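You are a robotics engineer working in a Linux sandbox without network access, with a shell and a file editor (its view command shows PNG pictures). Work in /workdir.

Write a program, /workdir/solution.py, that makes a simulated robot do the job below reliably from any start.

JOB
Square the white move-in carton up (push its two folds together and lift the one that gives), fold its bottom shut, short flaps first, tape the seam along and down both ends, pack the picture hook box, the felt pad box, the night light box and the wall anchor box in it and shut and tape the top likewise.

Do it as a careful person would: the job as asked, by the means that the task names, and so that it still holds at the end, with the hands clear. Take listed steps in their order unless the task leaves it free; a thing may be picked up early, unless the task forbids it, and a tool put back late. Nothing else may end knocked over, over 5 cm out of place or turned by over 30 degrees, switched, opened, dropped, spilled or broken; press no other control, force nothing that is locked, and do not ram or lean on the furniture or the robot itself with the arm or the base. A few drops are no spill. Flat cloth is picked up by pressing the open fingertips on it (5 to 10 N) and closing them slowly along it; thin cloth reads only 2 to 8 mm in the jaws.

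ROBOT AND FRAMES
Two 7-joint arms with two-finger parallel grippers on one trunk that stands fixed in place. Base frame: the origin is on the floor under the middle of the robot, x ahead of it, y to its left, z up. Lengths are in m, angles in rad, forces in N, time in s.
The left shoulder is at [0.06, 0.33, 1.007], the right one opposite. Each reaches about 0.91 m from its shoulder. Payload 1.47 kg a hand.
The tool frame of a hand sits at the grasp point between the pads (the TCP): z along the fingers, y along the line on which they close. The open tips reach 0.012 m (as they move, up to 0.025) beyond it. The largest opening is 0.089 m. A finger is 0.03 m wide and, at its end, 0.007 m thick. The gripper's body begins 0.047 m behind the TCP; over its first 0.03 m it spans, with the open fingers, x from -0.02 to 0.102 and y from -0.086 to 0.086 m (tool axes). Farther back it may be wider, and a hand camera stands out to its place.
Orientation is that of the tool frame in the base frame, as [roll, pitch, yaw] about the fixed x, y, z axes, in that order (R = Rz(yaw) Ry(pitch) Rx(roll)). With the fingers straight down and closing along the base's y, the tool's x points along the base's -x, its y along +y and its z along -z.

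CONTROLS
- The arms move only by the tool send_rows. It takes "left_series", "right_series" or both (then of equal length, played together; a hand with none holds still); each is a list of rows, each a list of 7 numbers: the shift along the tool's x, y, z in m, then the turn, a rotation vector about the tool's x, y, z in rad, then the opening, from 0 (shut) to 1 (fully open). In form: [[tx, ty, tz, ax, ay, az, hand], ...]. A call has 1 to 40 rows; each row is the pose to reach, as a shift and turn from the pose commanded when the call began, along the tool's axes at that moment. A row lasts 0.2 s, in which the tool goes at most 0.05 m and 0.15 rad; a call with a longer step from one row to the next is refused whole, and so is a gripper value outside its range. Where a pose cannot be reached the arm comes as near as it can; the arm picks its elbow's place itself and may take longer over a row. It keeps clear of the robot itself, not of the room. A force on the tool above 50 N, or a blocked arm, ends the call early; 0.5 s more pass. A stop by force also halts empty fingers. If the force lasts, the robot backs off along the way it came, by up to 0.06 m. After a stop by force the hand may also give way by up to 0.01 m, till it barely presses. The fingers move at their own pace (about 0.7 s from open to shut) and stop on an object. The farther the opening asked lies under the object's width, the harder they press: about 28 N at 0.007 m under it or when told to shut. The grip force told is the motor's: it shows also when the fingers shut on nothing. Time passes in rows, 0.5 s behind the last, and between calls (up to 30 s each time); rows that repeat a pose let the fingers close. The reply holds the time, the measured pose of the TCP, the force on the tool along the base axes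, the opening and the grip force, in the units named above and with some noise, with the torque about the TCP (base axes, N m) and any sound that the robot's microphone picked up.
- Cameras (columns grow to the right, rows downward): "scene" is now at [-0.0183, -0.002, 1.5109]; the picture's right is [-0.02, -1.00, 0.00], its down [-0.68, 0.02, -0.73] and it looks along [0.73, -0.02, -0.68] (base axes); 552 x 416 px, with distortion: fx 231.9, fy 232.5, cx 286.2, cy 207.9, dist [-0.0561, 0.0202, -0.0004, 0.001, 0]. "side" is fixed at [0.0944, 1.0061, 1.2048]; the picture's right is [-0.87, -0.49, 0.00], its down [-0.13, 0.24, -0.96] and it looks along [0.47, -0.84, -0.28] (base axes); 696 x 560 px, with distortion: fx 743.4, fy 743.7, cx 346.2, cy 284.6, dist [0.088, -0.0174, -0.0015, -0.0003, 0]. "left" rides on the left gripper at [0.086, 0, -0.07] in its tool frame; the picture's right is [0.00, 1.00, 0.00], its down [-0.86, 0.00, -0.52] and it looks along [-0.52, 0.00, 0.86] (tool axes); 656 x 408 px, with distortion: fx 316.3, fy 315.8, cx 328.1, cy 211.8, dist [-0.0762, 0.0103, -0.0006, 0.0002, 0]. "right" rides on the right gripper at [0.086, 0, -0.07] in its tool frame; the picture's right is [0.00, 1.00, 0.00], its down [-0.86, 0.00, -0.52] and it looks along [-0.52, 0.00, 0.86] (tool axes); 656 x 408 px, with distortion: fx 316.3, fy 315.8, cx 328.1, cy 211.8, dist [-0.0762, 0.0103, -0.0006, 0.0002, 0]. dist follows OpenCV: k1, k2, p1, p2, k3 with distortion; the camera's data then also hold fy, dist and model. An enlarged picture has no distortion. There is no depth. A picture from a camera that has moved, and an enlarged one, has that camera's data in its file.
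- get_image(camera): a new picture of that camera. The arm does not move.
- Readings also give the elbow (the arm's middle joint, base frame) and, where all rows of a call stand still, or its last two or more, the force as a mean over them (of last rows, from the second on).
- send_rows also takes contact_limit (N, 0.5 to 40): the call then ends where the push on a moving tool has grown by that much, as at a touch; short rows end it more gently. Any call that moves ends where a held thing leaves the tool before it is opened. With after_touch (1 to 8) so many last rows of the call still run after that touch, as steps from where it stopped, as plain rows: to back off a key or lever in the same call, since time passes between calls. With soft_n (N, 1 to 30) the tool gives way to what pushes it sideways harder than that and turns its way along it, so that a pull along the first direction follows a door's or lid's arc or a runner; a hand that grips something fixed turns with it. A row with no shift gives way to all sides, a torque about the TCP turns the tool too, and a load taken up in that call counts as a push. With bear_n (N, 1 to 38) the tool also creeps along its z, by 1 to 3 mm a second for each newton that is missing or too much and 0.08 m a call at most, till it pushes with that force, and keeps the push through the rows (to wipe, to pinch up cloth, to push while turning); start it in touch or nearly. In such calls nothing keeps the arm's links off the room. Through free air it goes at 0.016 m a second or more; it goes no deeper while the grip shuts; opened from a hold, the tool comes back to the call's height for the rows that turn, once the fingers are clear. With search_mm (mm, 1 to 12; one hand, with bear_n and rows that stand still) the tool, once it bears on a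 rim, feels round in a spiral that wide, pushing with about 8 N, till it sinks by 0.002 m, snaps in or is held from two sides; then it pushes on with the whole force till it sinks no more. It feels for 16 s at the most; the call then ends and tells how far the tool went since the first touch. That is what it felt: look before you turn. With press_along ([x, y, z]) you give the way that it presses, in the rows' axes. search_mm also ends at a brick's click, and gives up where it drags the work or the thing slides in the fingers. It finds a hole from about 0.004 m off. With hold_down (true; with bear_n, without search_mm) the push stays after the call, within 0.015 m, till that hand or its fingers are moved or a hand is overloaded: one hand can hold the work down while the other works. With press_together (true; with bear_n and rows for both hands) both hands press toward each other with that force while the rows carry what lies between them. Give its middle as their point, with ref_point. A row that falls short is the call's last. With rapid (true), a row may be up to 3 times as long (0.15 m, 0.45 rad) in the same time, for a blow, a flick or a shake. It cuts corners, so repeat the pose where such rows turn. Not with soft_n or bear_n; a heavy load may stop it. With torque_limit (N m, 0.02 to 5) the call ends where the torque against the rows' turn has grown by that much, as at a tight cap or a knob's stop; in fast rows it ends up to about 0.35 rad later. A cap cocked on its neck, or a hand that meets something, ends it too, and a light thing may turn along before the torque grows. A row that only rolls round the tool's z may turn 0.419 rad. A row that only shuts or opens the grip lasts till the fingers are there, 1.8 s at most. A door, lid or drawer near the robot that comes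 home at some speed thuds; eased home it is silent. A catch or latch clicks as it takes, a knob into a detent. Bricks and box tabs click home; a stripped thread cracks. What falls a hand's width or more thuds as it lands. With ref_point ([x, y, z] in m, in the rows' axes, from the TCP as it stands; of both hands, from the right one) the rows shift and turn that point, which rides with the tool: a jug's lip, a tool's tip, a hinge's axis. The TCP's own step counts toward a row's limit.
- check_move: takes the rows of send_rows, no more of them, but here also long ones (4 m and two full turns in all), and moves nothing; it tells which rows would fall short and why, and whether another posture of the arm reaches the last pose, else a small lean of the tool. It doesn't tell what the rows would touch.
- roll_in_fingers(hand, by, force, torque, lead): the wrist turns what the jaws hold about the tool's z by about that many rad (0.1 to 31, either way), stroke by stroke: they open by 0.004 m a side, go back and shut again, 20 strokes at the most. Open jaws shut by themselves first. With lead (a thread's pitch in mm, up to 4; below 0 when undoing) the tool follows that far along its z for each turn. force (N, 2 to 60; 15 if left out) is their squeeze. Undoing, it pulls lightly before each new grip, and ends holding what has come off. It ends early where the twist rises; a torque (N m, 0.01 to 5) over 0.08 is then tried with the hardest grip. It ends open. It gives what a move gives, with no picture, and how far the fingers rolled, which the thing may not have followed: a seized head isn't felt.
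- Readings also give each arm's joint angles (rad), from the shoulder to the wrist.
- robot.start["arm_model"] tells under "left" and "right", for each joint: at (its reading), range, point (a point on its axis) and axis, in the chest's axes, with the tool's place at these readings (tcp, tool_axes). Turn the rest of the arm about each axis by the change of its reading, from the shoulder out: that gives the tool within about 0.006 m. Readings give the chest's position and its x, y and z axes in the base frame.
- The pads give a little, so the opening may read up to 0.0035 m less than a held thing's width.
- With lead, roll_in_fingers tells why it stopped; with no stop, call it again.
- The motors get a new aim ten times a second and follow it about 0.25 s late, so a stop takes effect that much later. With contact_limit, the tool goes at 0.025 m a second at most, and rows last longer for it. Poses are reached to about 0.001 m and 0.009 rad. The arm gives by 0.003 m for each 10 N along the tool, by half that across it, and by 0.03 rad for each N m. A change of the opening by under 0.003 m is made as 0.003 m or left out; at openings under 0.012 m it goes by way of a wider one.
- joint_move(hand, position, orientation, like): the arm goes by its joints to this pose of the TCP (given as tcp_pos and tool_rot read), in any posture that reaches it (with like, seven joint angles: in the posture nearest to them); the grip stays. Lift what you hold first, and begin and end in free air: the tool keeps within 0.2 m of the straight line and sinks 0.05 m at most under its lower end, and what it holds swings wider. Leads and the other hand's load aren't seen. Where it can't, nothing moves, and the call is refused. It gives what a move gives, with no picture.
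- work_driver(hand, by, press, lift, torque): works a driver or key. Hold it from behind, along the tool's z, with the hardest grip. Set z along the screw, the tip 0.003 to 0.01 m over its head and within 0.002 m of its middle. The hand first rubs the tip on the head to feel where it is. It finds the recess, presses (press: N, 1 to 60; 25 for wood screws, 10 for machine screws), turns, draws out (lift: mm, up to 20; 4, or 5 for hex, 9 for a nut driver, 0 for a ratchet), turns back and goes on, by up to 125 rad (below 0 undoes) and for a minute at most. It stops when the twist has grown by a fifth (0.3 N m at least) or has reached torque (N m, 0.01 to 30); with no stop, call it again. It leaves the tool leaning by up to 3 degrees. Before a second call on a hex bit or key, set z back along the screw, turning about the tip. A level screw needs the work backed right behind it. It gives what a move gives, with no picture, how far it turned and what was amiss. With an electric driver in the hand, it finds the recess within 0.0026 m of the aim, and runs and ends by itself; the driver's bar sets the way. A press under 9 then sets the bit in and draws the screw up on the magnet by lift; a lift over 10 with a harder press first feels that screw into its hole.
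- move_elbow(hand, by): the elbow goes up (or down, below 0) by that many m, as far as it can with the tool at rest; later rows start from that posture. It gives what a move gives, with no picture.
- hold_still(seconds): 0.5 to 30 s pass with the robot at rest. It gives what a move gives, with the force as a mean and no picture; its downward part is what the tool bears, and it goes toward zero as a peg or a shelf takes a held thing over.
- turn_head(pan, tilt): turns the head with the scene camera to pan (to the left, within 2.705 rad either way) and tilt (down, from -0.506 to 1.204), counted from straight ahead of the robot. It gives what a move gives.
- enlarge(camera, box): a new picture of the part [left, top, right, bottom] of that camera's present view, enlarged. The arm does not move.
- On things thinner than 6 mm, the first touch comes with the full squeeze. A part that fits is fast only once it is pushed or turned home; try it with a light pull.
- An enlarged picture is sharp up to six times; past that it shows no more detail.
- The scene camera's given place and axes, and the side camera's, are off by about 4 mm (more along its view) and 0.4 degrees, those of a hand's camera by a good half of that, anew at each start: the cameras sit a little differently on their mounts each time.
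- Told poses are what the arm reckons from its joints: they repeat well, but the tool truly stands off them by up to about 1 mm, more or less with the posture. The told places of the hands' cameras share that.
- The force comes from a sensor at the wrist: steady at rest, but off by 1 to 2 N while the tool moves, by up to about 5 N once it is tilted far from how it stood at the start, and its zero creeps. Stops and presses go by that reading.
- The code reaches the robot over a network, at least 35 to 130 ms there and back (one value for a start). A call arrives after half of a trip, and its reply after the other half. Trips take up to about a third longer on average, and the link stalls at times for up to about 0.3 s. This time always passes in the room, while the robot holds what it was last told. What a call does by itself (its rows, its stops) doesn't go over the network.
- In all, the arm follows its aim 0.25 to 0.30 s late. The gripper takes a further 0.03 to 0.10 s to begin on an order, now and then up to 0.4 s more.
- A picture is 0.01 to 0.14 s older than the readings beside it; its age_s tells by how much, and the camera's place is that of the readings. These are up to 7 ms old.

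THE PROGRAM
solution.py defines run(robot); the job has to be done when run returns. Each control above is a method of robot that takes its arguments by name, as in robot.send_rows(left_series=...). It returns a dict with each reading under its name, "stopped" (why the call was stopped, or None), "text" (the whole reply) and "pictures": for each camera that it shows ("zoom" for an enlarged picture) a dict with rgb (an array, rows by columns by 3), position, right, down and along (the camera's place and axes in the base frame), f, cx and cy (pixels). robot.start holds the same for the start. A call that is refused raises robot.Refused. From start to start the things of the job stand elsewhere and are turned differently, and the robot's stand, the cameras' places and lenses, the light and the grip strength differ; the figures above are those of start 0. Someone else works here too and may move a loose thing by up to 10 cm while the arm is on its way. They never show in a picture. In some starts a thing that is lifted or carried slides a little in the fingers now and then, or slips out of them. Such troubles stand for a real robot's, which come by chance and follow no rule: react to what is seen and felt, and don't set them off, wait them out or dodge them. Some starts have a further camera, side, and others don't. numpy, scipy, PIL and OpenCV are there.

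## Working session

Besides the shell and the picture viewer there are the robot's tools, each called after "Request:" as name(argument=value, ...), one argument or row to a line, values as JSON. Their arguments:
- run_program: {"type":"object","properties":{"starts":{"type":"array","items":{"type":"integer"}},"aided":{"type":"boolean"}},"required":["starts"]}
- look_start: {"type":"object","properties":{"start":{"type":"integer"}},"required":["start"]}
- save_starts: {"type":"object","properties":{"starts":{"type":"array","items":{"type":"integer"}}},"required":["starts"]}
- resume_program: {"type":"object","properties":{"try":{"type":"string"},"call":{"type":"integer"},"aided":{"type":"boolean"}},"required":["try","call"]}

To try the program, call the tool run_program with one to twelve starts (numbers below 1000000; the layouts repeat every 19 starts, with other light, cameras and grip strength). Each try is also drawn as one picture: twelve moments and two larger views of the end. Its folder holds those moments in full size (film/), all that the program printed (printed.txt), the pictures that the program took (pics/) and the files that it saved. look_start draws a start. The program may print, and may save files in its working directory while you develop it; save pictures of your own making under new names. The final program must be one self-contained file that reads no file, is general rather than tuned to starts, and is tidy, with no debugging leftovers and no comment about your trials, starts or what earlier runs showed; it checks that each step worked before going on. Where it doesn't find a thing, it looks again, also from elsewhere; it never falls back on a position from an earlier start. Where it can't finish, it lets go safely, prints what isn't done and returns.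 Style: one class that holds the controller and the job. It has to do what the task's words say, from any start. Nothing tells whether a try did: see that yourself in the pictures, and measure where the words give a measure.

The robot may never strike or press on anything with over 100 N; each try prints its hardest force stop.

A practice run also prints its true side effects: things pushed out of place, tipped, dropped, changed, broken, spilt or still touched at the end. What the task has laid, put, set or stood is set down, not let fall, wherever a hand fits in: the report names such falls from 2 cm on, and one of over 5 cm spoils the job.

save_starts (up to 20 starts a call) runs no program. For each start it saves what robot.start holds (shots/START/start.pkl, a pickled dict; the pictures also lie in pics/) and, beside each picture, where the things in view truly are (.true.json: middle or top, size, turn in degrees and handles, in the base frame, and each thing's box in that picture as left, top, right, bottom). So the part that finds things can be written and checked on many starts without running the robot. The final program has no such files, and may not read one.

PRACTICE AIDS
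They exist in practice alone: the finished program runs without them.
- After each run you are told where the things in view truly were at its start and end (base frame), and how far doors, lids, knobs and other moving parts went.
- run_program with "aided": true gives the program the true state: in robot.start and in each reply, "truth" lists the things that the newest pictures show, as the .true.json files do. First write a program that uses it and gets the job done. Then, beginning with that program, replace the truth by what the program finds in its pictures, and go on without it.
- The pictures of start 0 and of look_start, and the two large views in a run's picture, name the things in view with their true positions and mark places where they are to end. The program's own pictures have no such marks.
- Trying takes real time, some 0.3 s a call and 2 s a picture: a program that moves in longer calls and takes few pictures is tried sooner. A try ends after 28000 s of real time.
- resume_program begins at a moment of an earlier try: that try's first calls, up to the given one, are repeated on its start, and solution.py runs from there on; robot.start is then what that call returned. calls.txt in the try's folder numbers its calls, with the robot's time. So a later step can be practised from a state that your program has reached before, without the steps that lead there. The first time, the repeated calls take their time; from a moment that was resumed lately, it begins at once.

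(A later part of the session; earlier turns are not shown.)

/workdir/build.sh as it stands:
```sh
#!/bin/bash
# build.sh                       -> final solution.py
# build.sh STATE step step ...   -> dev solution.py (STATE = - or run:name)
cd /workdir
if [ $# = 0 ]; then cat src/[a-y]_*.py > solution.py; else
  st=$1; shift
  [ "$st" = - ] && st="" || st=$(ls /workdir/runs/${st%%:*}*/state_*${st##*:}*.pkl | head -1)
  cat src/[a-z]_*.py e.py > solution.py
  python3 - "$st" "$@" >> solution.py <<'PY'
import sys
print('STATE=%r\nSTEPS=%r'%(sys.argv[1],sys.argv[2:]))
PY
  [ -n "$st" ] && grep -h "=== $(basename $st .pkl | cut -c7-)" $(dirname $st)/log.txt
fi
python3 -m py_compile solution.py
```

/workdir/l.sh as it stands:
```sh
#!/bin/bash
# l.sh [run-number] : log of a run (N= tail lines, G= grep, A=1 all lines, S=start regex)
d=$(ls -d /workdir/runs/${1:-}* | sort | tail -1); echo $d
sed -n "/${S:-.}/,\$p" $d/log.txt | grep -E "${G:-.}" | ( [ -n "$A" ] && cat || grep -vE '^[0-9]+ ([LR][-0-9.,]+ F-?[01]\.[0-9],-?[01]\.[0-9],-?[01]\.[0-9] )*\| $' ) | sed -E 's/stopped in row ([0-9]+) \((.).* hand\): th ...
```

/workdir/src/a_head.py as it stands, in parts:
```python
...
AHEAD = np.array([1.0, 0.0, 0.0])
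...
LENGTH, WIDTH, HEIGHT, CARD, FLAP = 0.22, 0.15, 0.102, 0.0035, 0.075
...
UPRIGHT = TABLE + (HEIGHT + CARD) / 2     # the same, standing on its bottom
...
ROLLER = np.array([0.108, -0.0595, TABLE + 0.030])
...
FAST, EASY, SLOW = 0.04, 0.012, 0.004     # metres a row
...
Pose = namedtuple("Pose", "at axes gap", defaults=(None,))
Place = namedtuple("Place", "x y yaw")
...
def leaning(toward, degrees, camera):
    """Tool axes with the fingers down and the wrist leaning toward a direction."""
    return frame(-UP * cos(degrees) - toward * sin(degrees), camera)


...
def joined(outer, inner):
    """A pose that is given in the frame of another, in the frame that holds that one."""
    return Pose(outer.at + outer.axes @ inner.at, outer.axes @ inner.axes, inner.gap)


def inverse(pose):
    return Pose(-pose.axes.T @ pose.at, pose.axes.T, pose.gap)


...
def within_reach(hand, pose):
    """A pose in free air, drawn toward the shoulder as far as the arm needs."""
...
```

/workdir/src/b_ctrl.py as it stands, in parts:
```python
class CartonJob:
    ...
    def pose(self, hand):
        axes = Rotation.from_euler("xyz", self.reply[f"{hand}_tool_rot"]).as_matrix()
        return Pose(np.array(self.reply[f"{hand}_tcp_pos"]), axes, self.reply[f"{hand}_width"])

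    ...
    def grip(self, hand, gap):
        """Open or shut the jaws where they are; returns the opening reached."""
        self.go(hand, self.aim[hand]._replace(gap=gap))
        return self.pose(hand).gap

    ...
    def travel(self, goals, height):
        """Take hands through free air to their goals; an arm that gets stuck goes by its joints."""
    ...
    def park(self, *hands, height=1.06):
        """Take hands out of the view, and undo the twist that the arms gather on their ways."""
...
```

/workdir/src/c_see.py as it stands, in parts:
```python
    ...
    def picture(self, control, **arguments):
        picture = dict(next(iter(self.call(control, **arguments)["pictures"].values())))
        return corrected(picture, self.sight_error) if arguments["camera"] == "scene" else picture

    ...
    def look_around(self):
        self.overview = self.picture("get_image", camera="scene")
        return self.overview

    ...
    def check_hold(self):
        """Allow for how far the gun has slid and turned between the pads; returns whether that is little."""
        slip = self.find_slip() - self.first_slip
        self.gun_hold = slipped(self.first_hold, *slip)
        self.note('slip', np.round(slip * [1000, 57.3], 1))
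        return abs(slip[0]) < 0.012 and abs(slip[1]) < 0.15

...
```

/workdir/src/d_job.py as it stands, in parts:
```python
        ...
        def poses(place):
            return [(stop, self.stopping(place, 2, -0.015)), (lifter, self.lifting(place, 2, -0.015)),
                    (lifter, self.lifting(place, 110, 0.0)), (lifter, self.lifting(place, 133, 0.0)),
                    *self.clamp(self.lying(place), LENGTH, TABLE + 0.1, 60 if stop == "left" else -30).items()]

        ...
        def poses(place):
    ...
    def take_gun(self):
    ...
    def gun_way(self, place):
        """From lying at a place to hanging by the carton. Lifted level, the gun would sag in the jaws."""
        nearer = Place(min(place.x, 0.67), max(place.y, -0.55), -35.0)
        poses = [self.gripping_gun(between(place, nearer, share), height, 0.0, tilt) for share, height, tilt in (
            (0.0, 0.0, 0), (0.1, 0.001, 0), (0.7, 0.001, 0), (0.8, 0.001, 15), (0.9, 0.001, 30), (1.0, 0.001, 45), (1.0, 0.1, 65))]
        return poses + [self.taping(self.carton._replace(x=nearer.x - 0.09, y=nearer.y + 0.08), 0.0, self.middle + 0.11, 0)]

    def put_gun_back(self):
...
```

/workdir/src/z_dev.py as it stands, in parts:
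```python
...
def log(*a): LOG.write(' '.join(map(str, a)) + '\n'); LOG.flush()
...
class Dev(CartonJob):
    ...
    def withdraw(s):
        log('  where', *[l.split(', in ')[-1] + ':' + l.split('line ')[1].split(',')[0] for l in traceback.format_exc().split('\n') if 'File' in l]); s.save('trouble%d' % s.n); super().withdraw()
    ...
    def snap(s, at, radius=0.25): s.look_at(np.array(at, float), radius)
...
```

```bash
cd /workdir; N=140 W=200 ./l.sh 074
```

```text
/workdir/runs/074_start11
=== x0 call 350 t=761 carton (0.5080,-0.2805,-1.8) L-0.7,-0.1,-0.1,1.8,-0.0,1.4,-0.8 R-0.6,-0.1,-0.1,1.8,-0.0,1.4,-0.8
=== s13 call 350 t=761 carton (0.5080,-0.2805,-1.8) L-0.7,-0.1,-0.1,1.8,-0.0,1.4,-0.8 R-0.6,-0.1,-0.1,1.8,-0.0,1.4,-0.8
351 enlarge | C=0.510,-0.358,0.792/178/90 ftf=-65 pad=0.488,-0.301,0.760/-91/5 ligh=0.562,-0.305,0.800/-91/0 hook=0.559,-0.303,0.764/-91/0 gun=0.600,-0.619,0.769/14/0 anch=0.492,-0.302,0.790/-92/5
  fit 1 (0.5080,-0.2805,-1.8) -> (0.5080,-0.2805,-2.5) seen 0.89 0.2s
  fit 2 (0.5080,-0.2805,-1.8) -> (0.5090,-0.2810,-2.3) seen 0.80 0.2s
  fit 3 (0.5080,-0.2805,-1.8) -> (0.5060,-0.2805,-2.6) seen 0.64 0.2s
  found ((-,0,-,0),2) (0.5080,-0.2805,-2.5) lw=88 ERR -2,2,-0.5
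352 L0.357,0.034,1.018 F-0.5,-0.4,-1.7 R0.511,-0.409,1.015 F-0.2,-0.8,-0.7 | kbf=90 ktf=-25 lbf=90 lw=87 rbf=90
  fit 4 (0.5080,-0.2805,-2.5) -> (0.6027,-0.2120,-2.5) seen 0.30 0.2s
  note MOVED?
  fit 5 (0.5080,-0.2805,-2.5) -> (0.5080,-0.2805,-2.5) seen 0.92 0.2s
  fit 6 (0.5080,-0.2805,-2.5) -> (0.5080,-0.2805,-2.2) seen 0.81 0.2s
  fit 7 (0.5080,-0.2805,-2.5) -> (0.5080,-0.2810,-2.5) seen 0.68 0.2s
  found ((-,0,-,0),2) (0.5080,-0.2805,-2.5) lw=87 ERR -1,2,-0.5
  fit 8 (0.5080,-0.2805,-2.5) -> (0.4644,-0.2086,-2.5) seen 0.32 0.2s
  note MOVED?
365 R0.558,-0.327,0.846 F1.8,-0.1,-4.8 | 
366 R0.558,-0.327,0.846 F1.5,-0.2,-6.4 | hook=0.559,-0.303,0.764/-90/0
367 R0.558,-0.327,0.846 F2.9,-0.3,-9.9 | ligh=0.562,-0.305,0.799/-91/0
368 L0.354,-0.246,0.917 F-0.3,-0.1,0.3 | ligh=0.563,-0.305,0.799/-91/0
369 L0.428,-0.252,0.869 F3.0,-2.2,-6.3 R0.560,-0.327,0.846 F-1.6,-0.8,-7.7 | C=0.512,-0.357,0.792/177/90 lw=88 rtf=91 pad=0.492,-0.299,0.760/-93/5 ligh=0.565,-0.305,0.800/-93/0 hook=0.562,-0.303,0.764
370 L0.429,-0.251,0.865 F2.0,-1.3,-6.5 | rtf=98
371 L0.429,-0.252,0.862 F2.3,-0.6,-6.7 | rtf=104
372 L0.430,-0.251,0.858 F1.2,-0.3,-6.1 | rtf=110 ligh=0.565,-0.305,0.799/-93/0
373 L0.430,-0.251,0.856 F0.8,-0.5,-8.5 | rtf=112
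374 L0.431,-0.251,0.856 F1.3,-1.6,-10.5 | 
375 R0.589,-0.325,0.953 F-0.1,-0.8,0.3 | ligh=0.566,-0.305,0.800/-93/0 boar=0.597,-0.016,0.744/-79/0
378 R0.510,-0.323,0.863 F-1.9,0.6,-2.5 | C=0.509,-0.358,0.792/176/90 ltf=85 pad=0.490,-0.300,0.760/-93/5 ligh=0.564,-0.307,0.800/-93/0 hook=0.560,-0.305,0.764/-93/0 anch=0.494,-0.301,0.790/-94/5
379 R0.509,-0.323,0.849 F-1.5,-0.2,-2.7 | ltf=96
380 R0.509,-0.323,0.843 F-1.1,-0.3,-2.7 | ltf=102
381 R0.510,-0.322,0.839 F-0.4,-0.4,-5.1 | ltf=104 rtf=113
382 R0.512,-0.323,0.837 F-2.6,-0.3,-8.5 | 
383 R0.513,-0.323,0.836 F-2.9,-0.6,-9.6 | ltf=105 anch=0.494,-0.301,0.790/-94/4
384 R0.514,-0.323,0.835 F-2.7,-0.5,-12.2 | ligh=0.564,-0.307,0.799/-93/0
385 L0.345,-0.246,0.973 F-0.3,-0.1,0.2 | rtf=109 anch=0.494,-0.301,0.790/-94/5
390 L0.501,-0.180,0.925 F-0.6,-1.7,-0.8 R0.514,-0.324,0.835 F-1.9,1.0,-14.1 | C=0.509,-0.359,0.792/176/89 ktf=-2 pad=0.490,-0.300,0.761/-93/5 ligh=0.564,-0.308,0.800/-93/1 hook=0.560,-0.306,0.765/-93/
391 L0.500,-0.202,0.921 F-0.1,-3.0,-0.6 | C=0.509,-0.359,0.792/176/90 ktf=20 pad=0.490,-0.300,0.760/-93/5 ligh=0.564,-0.307,0.800/-93/1 hook=0.560,-0.305,0.764/-93/1 anch=0.494,-0.301,0.790/-94/5
392 L0.499,-0.219,0.911 F1.2,-4.3,-3.0 | C=0.509,-0.358,0.792/176/90 ktf=38 ligh=0.564,-0.307,0.800/-93/0 hook=0.560,-0.305,0.764/-93/0
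393 L0.499,-0.244,0.878 F0.8,-4.5,-7.3 | ktf=80 ligh=0.564,-0.307,0.799/-93/0
394 L0.499,-0.245,0.872 F0.5,-3.5,-7.7 | ktf=88
395 L0.499,-0.245,0.870 F2.3,-4.7,-12.2 R0.514,-0.323,0.835 F-3.5,-0.5,-12.4 | ktf=91
396 L0.499,-0.245,0.870 F3.0,-6.3,-16.8 | anch=0.495,-0.301,0.790/-94/5
397 R0.510,-0.322,0.926 F-0.1,-0.6,0.4 | ktf=90 ltf=90 rtf=90 ligh=0.565,-0.307,0.800/-93/0
400 R0.555,-0.384,0.925 F-0.1,1.3,0.4 | ftf=4 ligh=0.564,-0.307,0.800/-93/0
401 R0.556,-0.362,0.920 F-0.5,1.5,0.0 | ftf=24 ligh=0.564,-0.307,0.800/-94/0
402 R0.557,-0.344,0.907 F-0.1,1.5,-1.6 | ftf=44
403 R0.559,-0.325,0.874 F2.4,4.7,-9.6 | ftf=90
404 L0.499,-0.210,0.939 F-0.2,0.2,-0.8 | ktf=53 ligh=0.564,-0.307,0.800/-93/0
406 L0.446,-0.279,0.876 F0.0,-0.1,-3.6 | ktf=82
407 L0.446,-0.279,0.870 F0.2,-0.8,-5.4 | ktf=88
408 L0.445,-0.281,0.869 F0.7,0.7,-9.5 | ktf=90
409 L0.445,-0.281,0.869 F1.3,0.6,-10.2 | ligh=0.565,-0.307,0.800/-93/0
411 L0.445,-0.281,0.869 F3.1,-1.0,-14.7 w0.0617 | 
414 get_image | fbf=90
  fit 9 (0.6326,-0.6030,14.4) -> (0.6324,-0.6021,14.1) seen 1.00 0.2s
417 R0.557,-0.648,0.775 F0.1,0.2,0.6 w0.0220 | gun=0.599,-0.619,0.769/14/0
419 enlarge | t-sh=0.941,-0.762,0.786/0/0 inhand=48,-18,6/0
  fit 10 (0.5080,-0.2805,-2.5) -> (0.5125,-0.2824,-4.0) seen 0.36 0.2s
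  note glimpse None 
420 R0.541,-0.533,0.968 F0.5,0.4,3.7 w0.0220 | 
421 L0.446,-0.282,0.874 F1.4,-1.1,-7.0 R0.577,-0.478,1.092 F0.7,1.0,-0.4 LEFT-TOOL r | C=0.510,-0.358,0.792/176/90 ktf=86 ftf=84 ligh=0.565,-0.306,0.800/-94/0 hook=0.560,-0.304,0.764/-93/0 inhand=322,
File "solution.py", line 1511, in lay_tape File "solution.py", line 1507, in carry File "solution.py", line 1762, in slow File "solution.py", line 541, in go File "solution.py", line 523, in move File
=== fail call 421 t=906 carton (0.5080,-0.2805,-2.5) L1.3,0.8,-0.4,1.3,-0.2,0.8,1.2 R-0.9,0.8,0.3,1.2,1.1,2.1,1.1
422 enlarge | ftf=83 gun=0.686,-0.454,0.769/168/0
```

View /workdir/runs/074_start11/film.png

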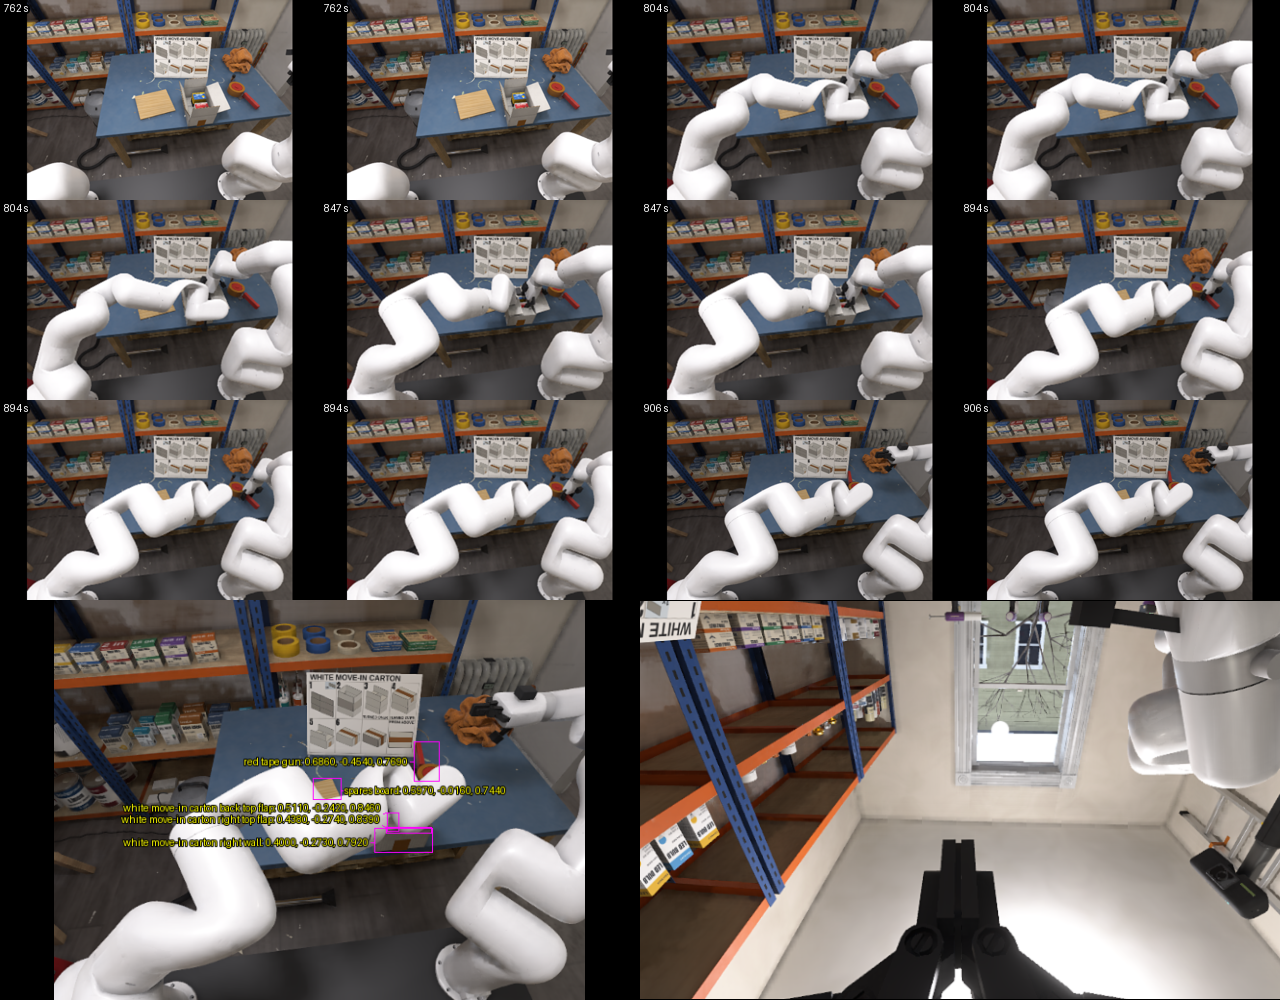

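```bash
cd /workdir; grep -E "^(41[4-9]|42[0-2]) " runs/074_start11/log.txt; tail -12 runs/074_start11/calls.txt | cut -c1-300; tail -20 runs/074_start11/printed.txt | cut -c1-300; grep -c "LEFT-TOOL\|held thing left" runs/07[12]*/log.txt; grep -h "note slip" runs/07[12]*/log.txt | awk '{print $3,$4,$5,$6}' | tr '\n' ';' | cut -c1-2500
```

```text
414 get_image | fbf=90
415 R0.557,-0.650,0.812 F-0.4,-0.1,0.5 | 
416 R0.557,-0.649,0.775 F0.9,-0.1,0.8 | 
417 R0.557,-0.648,0.775 F0.1,0.2,0.6 w0.0220 | gun=0.599,-0.619,0.769/14/0
419 enlarge | t-sh=0.941,-0.762,0.786/0/0 inhand=48,-18,6/0
420 R0.541,-0.533,0.968 F0.5,0.4,3.7 w0.0220 | 
421 L0.446,-0.282,0.874 F1.4,-1.1,-7.0 R0.577,-0.478,1.092 F0.7,1.0,-0.4 stopped in row 11 (right hand): the held thing left the tool; the commanded pose is now the measured one | C=0.510,-0.358,0.792/176/90 ktf=86 ftf=84 ligh=0.565,-0.306,0.800/-94/0 hook=0.560,-0.304,0.764/-93/0 inhand=322,-108,32/-89 anch=0.496,-0.300,0.790/-93/5
422 enlarge | ftf=83 gun=0.686,-0.454,0.769/168/0
411 881.8 s send_rows
412 887.1 s send_rows
413 888.0 s send_rows
414 888.1 s get_image
415 889.6 s send_rows
416 893.9 s send_rows
417 895.2 s send_rows
418 895.4 s get_image
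419 895.5 s enlarge
420 902.6 s send_rows
421 905.9 s send_rows
422 906.1 s enlarge
runs/071_start11/log.txt:2
runs/071_start15/log.txt:1
runs/071_start18/log.txt:1
runs/071_start4/log.txt:0
runs/072_start11/log.txt:0
runs/072_start13/log.txt:0
runs/072_start16/log.txt:0
runs/072_start4/log.txt:1
runs/072_start5/log.txt:1
runs/072_start6/log.txt:0
runs/072_start8/log.txt:1
runs/072_start9/log.txt:1
(-0.0055,0.0000,5.9)   ;(0.0038,0.0000,2.3)   ;(-0.0004,0.0000,-0.3)   ;(-0.0047,0.0000,6.0)   ;(-0.0003,0.0000,-0.8)   ;(-0.0003,0.0000,-0.7)   ;(0.0004,0.0000,-0.9)   ;(-0.0003,0.0000,0.2)   ;(-0.0008,0.0000,0.7)   ;(0.0001,0.0000,0.7)   ;(-0.0003,0.0000,-0.8)   ;(-0.0015,0.0000,0.8)   ;(-0.0003,0.0000,-0.2)   ;[-1. -0.1]  ;[-1.6 -0.5]  ;[-1. -0.2]  ;[-1.3 0.7]  ;[-1.1 0.4]  ;[-0.8 0.3]  ;[-0.8 -0.5]  ;[-0.7 -1.2]  ;[-0.8 -0.7]  ;[-1.1 0.3]  ;[-1. 0.4]  ;[-0.1 0.6]  ;[-1.2 -0.5]  ;[-1.6 -0.4]  ;[-1.3 -0.4]  ;[-1. -1.]  ;[-0.8 -0.9]  ;[-1.1 -0.6]  ;[ 3.5 19.7] ;[ 3.7 20. ];[ 3.7 20. ];[-0.5 -1. ] ;[-1.1 -0.6]  ;[2.8 0.3]  ;[-0.9 0. ] ;[-1.3 -0.1]  ;[-0.6 0.5]  ;[0.5 5.6]  ;[0.5 5.8]  ;[1.3 5.9]  ;[-0.8 -0.3]  ;[-1.1 -0.2]  ;[ 0.9 -0.1] ;[-1.4 -0.4]  ;[-0.5 -0.5]  ;[ 0.1 -0.4] ;[-1. -0.2]  ;[-0.7 -0.1]  ;[-1.1 0.1]  ;[-1.4 -0.2]  ;[ 0.3 -0.1] ;[-1. 0.2]  ;[-0.6 -0.3]  ;[-0.7 -0.5]  ;[-0.6 -0.5]  ;[-0.8 -0.9]  ;[-0.6 -1.1]  ;[-0.6 -0.8]  ;
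```

```bash
cd /workdir; grep -B2 -A1 "held thing left" runs/07[12]*/log.txt | cut -c1-260 | sed -E 's/runs\///; s/log.txt//; s/the commanded pose is now the measured one//'
```

```text
071_start11/-=== trouble291 call 291 t=616 carton (0.5410,-0.2795,-12.2) L0.7,0.8,0.6,1.2,-0.9,1.1,1.3 R-0.6,0.6,0.3,1.4,1.3,1.6,1.1
071_start11/-292 R0.683,-0.318,1.117 F-0.9,-0.1,-3.1 w0.0220 | inhand=48,-18,6/-1
071_start11/:293 L0.480,-0.272,0.944 F0.3,-0.9,-1.9 R0.564,-0.503,1.105 F-0.2,-0.6,-4.3 heard: thud stopped in row 11 (right hand): the held thing left the tool;  | C=0.522,-0.354,0.866/-11/90 ktf=1 ftf=2 i
071_start11/-294 R0.564,-0.503,1.106 F-0.1,-0.6,-4.3 | gun=0.677,-0.407,0.769/-164/0
--
071_start11/-  fit 104 (0.6319,-0.6032,13.9) -> (0.6472,-0.6284,19.1) seen 0.06 0.2s
071_start11/-329 R0.379,-0.640,1.080 F0.4,0.1,0.2 | 
071_start11/:331 L0.484,-0.265,1.016 F0.0,-0.3,0.7 stopped in row 3 (left hand): the held thing left the tool;  | C=0.522,-0.351,0.866/-12/90 ktf=1 ftf=1
071_start11/-332 L0.392,0.526,1.078 F-0.5,0.6,1.0 | 
--
071_start15/-54 L0.530,-0.143,0.900 F3.1,-13.7,-16.4 w0.0525 R0.543,-0.439,0.766 F0.5,12.5,-0.4 | lw=58
071_start15/-55 L0.532,-0.245,0.906 F0.3,-1.8,-5.4 w0.0512 R0.545,-0.458,0.798 F1.1,2.1,1.3 | C=0.557,-0.311,0.743/92/1 lw=103
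071_start15/:56 L0.533,-0.290,0.883 F-0.5,-0.2,-0.7 R0.538,-0.604,0.954 F1.0,-0.9,-0.5 stopped in row 20 (left hand): the held thing left the tool;  | C=0.557,-0.311,0.742/92/0 lw=124
071_start15/-57 L0.534,-0.299,0.868 F-0.7,0.0,-1.3 R0.493,-0.627,1.014 F1.0,-0.8,-0.3 left hand out of reach, approached as far as the arm can: row 8 (row 8: the arm is stretched; short by 0.003 m and 0.0 rad) | C=0.557,-0.307,0.742/91/0 lw=134
--
071_start18/-363 L0.607,-0.126,0.871 F3.3,-4.1,-12.1 | ktf=91 pad=0.584,-0.178,0.759/-103/5
071_start18/-364 L0.607,-0.126,0.871 F5.5,-5.8,-16.8 | 
071_start18/:365 L0.608,-0.127,0.875 F1.5,-1.5,-4.6 R0.603,-0.203,0.891 F0.2,0.0,0.2 stopped in row 4 (right hand): the held thing left the tool;  | ktf=84 ltf=89 rtf=90 pad=0.584,-0.178,0.760/-103/5 ligh=0
071_start18/-366 R0.603,-0.203,0.926 F0.2,0.1,0.3 | 
--
072_start4/-  fit 133 (0.5745,-0.1566,-10.2) -> (0.5798,-0.1626,-11.1) seen 0.64 0.2s
072_start4/-  note glimpse (0.5798,-0.1626,-11.1) lw=87 ERR 6,2,-1.1
072_start4/:453 L0.516,-0.149,0.873 F2.6,-1.6,-7.3 R0.562,-0.559,0.834 F0.0,-0.4,0.4 stopped in row 16 (right hand): the held thing left the tool;  | ktf=86 ftf=86 pad=0.554,-0.178,0.760/81/5 inhand=54,22,7
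072_start4/-!! Trouble: the tape gun has slipped out of the right hand
--
072_start5/-389 L0.617,-0.086,0.869 F3.5,-2.5,-11.9 | ktf=91
072_start5/-390 L0.617,-0.086,0.869 F6.1,-4.5,-17.0 | 
072_start5/:391 L0.617,-0.086,0.873 F0.6,-0.9,-4.7 R0.605,-0.162,0.877 F-0.2,0.0,0.5 stopped in row 3 (right hand): the held thing left the tool;  | ktf=86 ltf=89 rtf=89
072_start5/-392 R0.607,-0.162,0.925 F-0.3,0.0,0.5 | 
--
072_start8/-374 L0.629,-0.090,0.870 F4.3,-4.7,-13.9 | ktf=91 ligh=0.679,-0.162,0.799/-104/0
072_start8/-375 L0.629,-0.090,0.870 F6.6,-6.3,-17.6 | 
072_start8/:376 L0.630,-0.091,0.876 F2.1,-2.2,-4.1 R0.622,-0.167,0.871 F0.0,0.2,-0.1 stopped in row 3 (right hand): the held thing left the tool;  | ktf=83 ltf=89 rtf=90 ligh=0.679,-0.162,0.800/-104/0
072_start8/-377 R0.624,-0.167,0.925 F0.2,0.3,0.2 | 
--
072_start9/-383 L0.571,-0.165,0.870 F4.6,-4.9,-12.9 | ktf=91 pad=0.555,-0.219,0.759/81/5
072_start9/-384 L0.571,-0.166,0.870 F6.9,-6.9,-17.8 | 
072_start9/:385 L0.572,-0.167,0.875 F0.8,-2.2,-3.8 R0.568,-0.244,0.902 F0.1,-0.5,-0.3 stopped in row 4 (right hand): the held thing left the tool;  | C=0.565,-0.281,0.792/171/90 ktf=83 ltf=89 rtf=90 pad=0.5
072_start9/-386 R0.567,-0.244,0.926 F0.0,-0.6,0.1 | 
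```

```bash
cd /workdir; ls runs | tail -40 | tr '\n' ' '; echo; ls runs/071_start11/pics | tail -22 | tr '\n' ' '; ls runs/047*/pics | tail -5; ls runs/052*/pics | tail -5; cat g.py; cat mont.py; grep -H "note slip" runs/07[12]*/log.txt | grep -E "5\.[0-9]|6\.0|19\.7|20\.|2\.8" | cut -c1-100
```

```text
053_start0 054_start5 055_start5 056_start5 057_start5 058_start5 059_start15 059_start5 060_start15 061_start15 062_start5 063_start5 064_start5 065_start11 065_start5 066_start5 066_start7 067_start7 068_start7 069_start1 069_start2 069_start3 069_start4 070_start1 070_start3 070_start4 071_start11 071_start15 071_start18 071_start4 072_start11 072_start13 072_start16 072_start4 072_start5 072_start6 072_start8 072_start9 073_start11 074_start11 
326_right.json 326_right.png 346_zoom.json 346_zoom.png 349_zoom.json 349_zoom.png 373_right.json 373_right.png 375_zoom.json 375_zoom.png 381_scene.json 381_scene.png 382_zoom.json 382_zoom.png 383_zoom.json 383_zoom.png 385_right.json 385_right.png 387_zoom.json 387_zoom.png 388_zoom.json 388_zoom.png 176_zoom.png
177_right.json
177_right.png
178_left.json
178_left.png
155_right.png
159_right.json
159_right.png
163_zoom.json
163_zoom.png
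import os,sys,pickle,tempfile
os.chdir(tempfile.mkdtemp()); G={}
exec(compile(open('/workdir/solution.py').read(),'solution.py','exec'),G); globals().update({k:v for k,v in G.items() if k!='print'})
j=CartonJob.__new__(CartonJob)
import sys
from PIL import Image
def mont(files,out,cols,scale=1.0,crop=None):
    ims=[Image.open(f).convert('RGB') for f in files]
    if crop: ims=[i.crop(crop) for i in ims]
    ims=[i.resize((int(i.width*scale),int(i.height*scale)),Image.LANCZOS) for i in ims]
    w=max(i.width for i in ims);h=max(i.height for i in ims)
    rows=(len(ims)+cols-1)//cols
    M=Image.new('RGB',(w*cols,h*rows))
    for k,i in enumerate(ims): M.paste(i,((k%cols)*w,(k//cols)*h))
    M.save(out)
if __name__=='__main__':
    mont(sys.argv[4:],sys.argv[1],int(sys.argv[2]),float(sys.argv[3]))
runs/071_start11/log.txt:  note slip (-0.0055,0.0000,5.9)
runs/071_start11/log.txt:  note slip (-0.0047,0.0000,6.0)
runs/072_start4/log.txt:  note slip [ 3.5 19.7]
runs/072_start4/log.txt:  note slip [ 3.7 20. ]
runs/072_start4/log.txt:  note slip [ 3.7 20. ]
runs/072_start4/log.txt:  note slip [2.8 0.3]
runs/072_start5/log.txt:  note slip [0.5 5.6]
runs/072_start5/log.txt:  note slip [0.5 5.8]
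runs/072_start5/log.txt:  note slip [1.3 5.9]
```

```bash
cd /workdir; cat > e.py <<'EOF'
def stepwise(j):
    """dev: cut the wall strokes of lay_tape into 4 mm calls"""
    go=j.go
    def slow(hand,*poses,speed=FAST,turn=0.12):
        d=poses[0].at-j.aim[hand].at
        if speed==0.006 and len(poses)==1 and abs(d[2])>0.03 and np.hypot(*d[:2])<0.005:
            a=j.aim[hand]
            for s in np.linspace(0,1,int(abs(d[2])/0.004)+1)[1:]:
                go(hand,poses[0]._replace(at=a.at+d*s),speed=speed); g=joined(j.pose('right'),inverse(j.gun_hold)); log('  note depth %.1f'%(1000*(j.middle+HEIGHT/2+CARD/2-(g.at+g.axes@ROLLER)[2])))
        else: go(hand,*poses,speed=speed,turn=turn)
    j.go=slow
def shots(j):
    j.park('right'); j.look_around(); t=j.T['red tape gun']; c=np.array(t['centre']); log('  note gun',t); j.snap(c,0.22)
    j.travel({'right':within_reach('right',Pose(c+[-0.07,0,0.19],leaning(-AHEAD,20,AHEAD),0.06))},1.03); j.picture('get_image',camera='right'); j.park('right')
def lifts(j,n):
    j.carton=Place(0.55,-0.2,-8); j.middle=UPRIGHT
    for k in range(n):
        try:
            j.take_gun(); log('  note grip',j.reply['right_finger_force'])
            w=j.gun_way(j.gun)
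            j.go('right',*w,speed=0.025,turn=0.09); j.check_hold()
            j.put_gun_back()
        except Trouble as t:
            log('!!',t); j.withdraw(); shots(j); return
    j.take_gun(); j.go('right',*j.gun_way(j.gun),speed=0.025,turn=0.09); j.held['right']=None; j.grip('right',0.06); shots(j)
EOF
./build.sh - '0:1' 'lifts(j,7)'
```

```text
(no output)
```

Request:
run_program(
  starts=[11,4,0,5],
  aided=true,
)

```text
start 11: the program ran to its end; ended at 303 s after 122 calls; force stops 0; side effects: none; picture: runs/075_start11/film.png
truly, at the start (base frame, m): white move-in carton middle [0.59, -0.28, 0.742], turned -90.0 degrees; picture hook box middle [0.538, 0.032, 0.766], turned -79.0 degrees; white move-in carton inside top [0.545, -0.28, 0.818], turned -90.0 degrees; felt pad box middle [0.559, -0.082, 0.763], turned -79.0 degrees; night light box middle [0.636, 0.05, 0.768], turned -79.0 degrees; wall anchor box middle [0.657, -0.064, 0.765], turned -79.0 degrees; white move-in carton front bottom flap middle [0.501, -0.28, 0.742], turned to 0.0 degrees (shut 90.0, open 0.0); white move-in carton left bottom flap middle [0.505, -0.245, 0.748], turned to 0.0 degrees (shut 90.0, open 0.0); white move-in carton back bottom flap middle [0.501, -0.43, 0.751], turned to 0.0 degrees (shut 90.0, open 0.0); white move-in carton left wall middle [0.59, -0.245, 0.748], turned to 2.0 degrees (shut 90.0, open 0.0); white move-in carton right bottom flap middle [0.505, -0.465, 0.744], turned to -0.0 degrees (shut 90.0, open 0.0); spares board middle [0.598, -0.016, 0.744], turned -79.0 degrees; white move-in carton back wall middle [0.59, -0.43, 0.751], turned to 178.0 degrees (shut 90.0, open 0.0); white move-in carton left top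 flap middle [0.675, -0.245, 0.748], turned to 0.0 degrees (shut 90.0, open 0.0); white move-in carton front top flap middle [0.679, -0.28, 0.742], turned to 0.0 degrees (shut 90.0, open 0.0); white move-in carton back top flap middle [0.679, -0.43, 0.751], turned to 0.0 degrees (shut 90.0, open 0.0)
truly, at the end (base frame, m): white move-in carton middle [0.578, -0.251, 0.742], turned -83.0 degrees; picture hook box middle [0.538, 0.032, 0.766], turned -79.0 degrees; white move-in carton inside top [0.534, -0.257, 0.818], turned -83.0 degrees; felt pad box middle [0.559, -0.082, 0.763], turned -79.0 degrees; night light box middle [0.636, 0.05, 0.768], turned -79.0 degrees; wall anchor box middle [0.657, -0.064, 0.765], turned -79.0 degrees; red tape gun middle [0.653, -0.643, 0.767], turned -151.0 degrees; white move-in carton right bottom flap middle [0.518, -0.445, 0.745], turned to 1.2 degrees (shut 90.0, open 0.0); white move-in carton back bottom flap middle [0.509, -0.411, 0.752], turned to -0.9 degrees (shut 90.0, open 0.0)
truly, parts that move: white move-in carton front bottom flap turns from 90 (shut) to 0 (open) degrees: 0 at the start, 0 to 1 on the way, 1 at the end; white move-in carton left bottom flap turns from 90 (shut) to 0 (open) degrees: 0 at the start, -1 to 0 on the way, -1 at the end; white move-in carton back bottom flap turns from 90 (shut) to 0 (open) degrees: 0 at the start, -0.9 to 0 on the way, -0.9 at the end; white move-in carton left wall turns from 90 (shut) to 0 (open) degrees: 2 at the start, 2 to 2 on the way, 2 at the end; white move-in carton right bottom flap turns from 90 (shut) to 0 (open) degrees: -0 at the start, -0 to 1.2 on the way, 1.2 at the end; white move-in carton back wall turns from 90 (shut) to 0 (open) degrees: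 178 at the start, 178 to 178 on the way, 178 at the end; white move-in carton left top flap turns from 90 (shut) to 0 (open) degrees: 0 at the start, 0 to 0.4 on the way, 0.4 at the end; white move-in carton front top flap turns from 90 (shut) to 0 (open) degrees: 0 at the start, 0 to 0 on the way, -0 at the end

start 4: the program ran to its end; ended at 279 s after 121 calls; force stops 0; side effects: none; picture: runs/075_start4/film.png
truly, at the start (base frame, m): white move-in carton middle [0.628, -0.256, 0.742], turned -120.0 degrees; picture hook box middle [0.729, 0.182, 0.766], turned 109.0 degrees; white move-in carton inside top [0.59, -0.234, 0.818], turned -120.0 degrees; felt pad box middle [0.691, 0.292, 0.763], turned 109.0 degrees; night light box middle [0.635, 0.149, 0.768], turned 109.0 degrees; wall anchor box middle [0.596, 0.258, 0.765], turned 109.0 degrees; white move-in carton back bottom flap middle [0.476, -0.342, 0.751], turned to 0.0 degrees (shut 90.0, open 0.0); white move-in carton front bottom flap middle [0.552, -0.212, 0.742], turned to 0.0 degrees (shut 90.0, open 0.0); white move-in carton left bottom flap middle [0.573, -0.183, 0.748], turned to 0.0 degrees (shut 90.0, open 0.0); white move-in carton right bottom flap middle [0.462, -0.374, 0.744], turned to -0.0 degrees (shut 90.0, open 0.0); white move-in carton back wall middle [0.553, -0.386, 0.751], turned to 178.0 degrees (shut 90.0, open 0.0); white move-in carton left wall middle [0.646, -0.226, 0.748], turned to 2.0 degrees (shut 90.0, open 0.0); white move-in carton back top flap middle [0.63, -0.431, 0.751], turned to 0.0 degrees (shut 90.0, open 0.0)
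truly, at the end (base frame, m): white move-in carton middle [0.652, -0.223, 0.742], turned -128.0 degrees; picture hook box middle [0.729, 0.182, 0.766], turned 109.0 degrees; white move-in carton inside top [0.617, -0.196, 0.819], turned -128.0 degrees; felt pad box middle [0.691, 0.292, 0.763], turned 109.0 degrees; night light box middle [0.635, 0.149, 0.768], turned 109.0 degrees; wall anchor box middle [0.596, 0.258, 0.765], turned 109.0 degrees; red tape gun middle [0.708, -0.54, 0.789], turned 175.0 degrees
truly, parts that move: white move-in carton back bottom flap turns from 90 (shut) to 0 (open) degrees: 0 at the start, 0 to 0.3 on the way, 0.3 at the end; white move-in carton front bottom flap turns from 90 (shut) to 0 (open) degrees: 0 at the start, 0 to 0.6 on the way, 0 at the end; white move-in carton left bottom flap turns from 90 (shut) to 0 (open) degrees: 0 at the start, -0.5 to 0 on the way, -0 at the end; white move-in carton right bottom flap turns from 90 (shut) to 0 (open) degrees: -0 at the start, -0 to 0.2 on the way, -0 at the end; white move-in carton back wall turns from 90 (shut) to 0 (open) degrees: 178 at the start, 178 to 178 on the way, 178 at the end; white move-in carton left wall turns from 90 (shut) to 0 (open) degrees: 2 at the start, 2 to 2 on the way, 2 at the end; white move-in carton back top flap turns from 90 (shut) to 0 (open) degrees: 0 at the start, -1 to 0.6 on the way, 0.6 at the end; white move-in carton front top flap turns from 90 (shut) to 0 (open) degrees: 0 at the start, 0 to 1.1 on the way, 1.1 at the end

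start 0: the program ran to its end; ended at 293 s after 122 calls; force stops 0; side effects: none; picture: runs/075_start0/film.png
truly, at the start (base frame, m): white move-in carton middle [0.69, -0.23, 0.742], turned -90.0 degrees; picture hook box middle [0.805, 0.281, 0.766], turned -172.0 degrees; white move-in carton inside top [0.645, -0.23, 0.818], turned -90.0 degrees; felt pad box middle [0.69, 0.264, 0.763], turned -172.0 degrees; night light box middle [0.82, 0.182, 0.768], turned -172.0 degrees; wall anchor box middle [0.705, 0.165, 0.765], turned -172.0 degrees; white move-in carton left bottom flap middle [0.605, -0.195, 0.748], turned to 0.0 degrees (shut 90.0, open 0.0); white move-in carton front bottom flap middle [0.601, -0.23, 0.742], turned to 0.0 degrees (shut 90.0, open 0.0); white move-in carton back bottom flap middle [0.601, -0.38, 0.751], turned to 0.0 degrees (shut 90.0, open 0.0); white move-in carton right bottom flap middle [0.605, -0.415, 0.744], turned to -0.0 degrees (shut 90.0, open 0.0); white move-in carton left wall middle [0.69, -0.195, 0.748], turned to 2.0 degrees (shut 90.0, open 0.0); white move-in carton back wall middle [0.69, -0.38, 0.751], turned to 178.0 degrees (shut 90.0, open 0.0); white move-in carton left top flap middle [0.775, -0.195, 0.748], turned to 0.0 degrees (shut 90.0, open 0.0); white move-in carton front top flap middle [0.779, -0.23, 0.742], turned to 0.0 degrees (shut 90.0, open 0.0); white move-in carton back top flap middle [0.779, -0.38, 0.751], turned to 0.0 degrees (shut 90.0, open 0.0); spares board middle [0.755, 0.223, 0.744], turned -172.0 degrees
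truly, at the end (base frame, m): white move-in carton middle [0.7, -0.216, 0.742], turned -93.0 degrees; picture hook box middle [0.805, 0.281, 0.766], turned -172.0 degrees; white move-in carton inside top [0.655, -0.213, 0.818], turned -93.0 degrees; felt pad box middle [0.69, 0.264, 0.763], turned -172.0 degrees; night light box middle [0.82, 0.182, 0.768], turned -172.0 degrees; wall anchor box middle [0.705, 0.165, 0.765], turned -172.0 degrees; red tape gun middle [0.674, -0.597, 0.767], turned -169.0 degrees
truly, parts that move: white move-in carton left bottom flap turns from 90 (shut) to 0 (open) degrees: 0 at the start, 0 to 0 on the way, 0 at the end; white move-in carton front bottom flap turns from 90 (shut) to 0 (open) degrees: 0 at the start, 0 to 0.7 on the way, 0.7 at the end; white move-in carton back bottom flap turns from 90 (shut) to 0 (open) degrees: 0 at the start, -0.7 to 0 on the way, -0.7 at the end; white move-in carton right bottom flap turns from 90 (shut) to 0 (open) degrees: -0 at the start, -0 to 0.8 on the way, 0.8 at the end; white move-in carton left wall turns from 90 (shut) to 0 (open) degrees: 2 at the start, 2 to 2 on the way, 2 at the end; white move-in carton back wall turns from 90 (shut) to 0 (open) degrees: 178 at the start, 178 to 178 on the way, 178 at the end; white move-in carton left top flap turns from 90 (shut) to 0 (open) degrees: 0 at the start, 0 to 0 on the way, 0 at the end; white move-in carton front top flap turns from 90 (shut) to 0 (open) degrees: 0 at the start, 0 to 0 on the way, 0 at the end

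start 5: the program ran to its end; ended at 128 s after 57 calls; force stops 0; side effects: none; picture: runs/075_start5/film.png
truly, at the start (base frame, m): picture hook box middle [0.794, 0.209, 0.766], turned -127.0 degrees; white move-in carton inside top [0.591, -0.152, 0.818], turned -87.0 degrees; felt pad box middle [0.724, 0.117, 0.763], turned -127.0 degrees; night light box middle [0.874, 0.149, 0.768], turned -127.0 degrees; wall anchor box middle [0.804, 0.056, 0.765], turned -127.0 degrees; white move-in carton back bottom flap middle [0.554, -0.304, 0.751], turned to 0.0 degrees (shut 90.0, open 0.0); white move-in carton right bottom flap middle [0.559, -0.339, 0.744], turned to -0.0 degrees (shut 90.0, open 0.0); white move-in carton front bottom flap middle [0.547, -0.154, 0.742], turned to 0.0 degrees (shut 90.0, open 0.0); white move-in carton left bottom flap middle [0.549, -0.119, 0.748], turned to 0.0 degrees (shut 90.0, open 0.0); white move-in carton back wall middle [0.643, -0.3, 0.751], turned to 178.0 degrees (shut 90.0, open 0.0); white move-in carton right wall middle [0.644, -0.335, 0.744], turned to 2.0 degrees (shut 90.0, open 0.0); white move-in carton left wall middle [0.634, -0.115, 0.748], turned to 2.0 degrees (shut 90.0, open 0.0)
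truly, at the end (base frame, m): picture hook box middle [0.794, 0.209, 0.766], turned -127.0 degrees; white move-in carton inside top [0.591, -0.152, 0.818], turned -87.0 degrees; felt pad box middle [0.724, 0.117, 0.763], turned -127.0 degrees; night light box middle [0.874, 0.149, 0.768], turned -127.0 degrees; wall anchor box middle [0.804, 0.056, 0.765], turned -127.0 degrees
truly, parts that move: white move-in carton back bottom flap turns from 90 (shut) to 0 (open) degrees: 0 at the start, 0 to 0 on the way, 0 at the end; white move-in carton right bottom flap turns from 90 (shut) to 0 (open) degrees: -0 at the start, -0 to -0 on the way, -0 at the end; white move-in carton front bottom flap turns from 90 (shut) to 0 (open) degrees: 0 at the start, 0 to 0 on the way, 0 at the end; white move-in carton left bottom flap turns from 90 (shut) to 0 (open) degrees: 0 at the start, 0 to 0 on the way, 0 at the end; white move-in carton back wall turns from 90 (shut) to 0 (open) degrees: 178 at the start, 178 to 178 on the way, 178 at the end; white move-in carton right wall turns from 90 (shut) to 0 (open) degrees: 2 at the start, 2 to 2 on the way, 2 at the end; white move-in carton left wall turns from 90 (shut) to 0 (open) degrees: 2 at the start, 2 to 2 on the way, 2 at the end; white move-in carton back top flap turns from 90 (shut) to 0 (open) degrees: 0 at the start, 0 to 0 on the way, 0 at the end
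```

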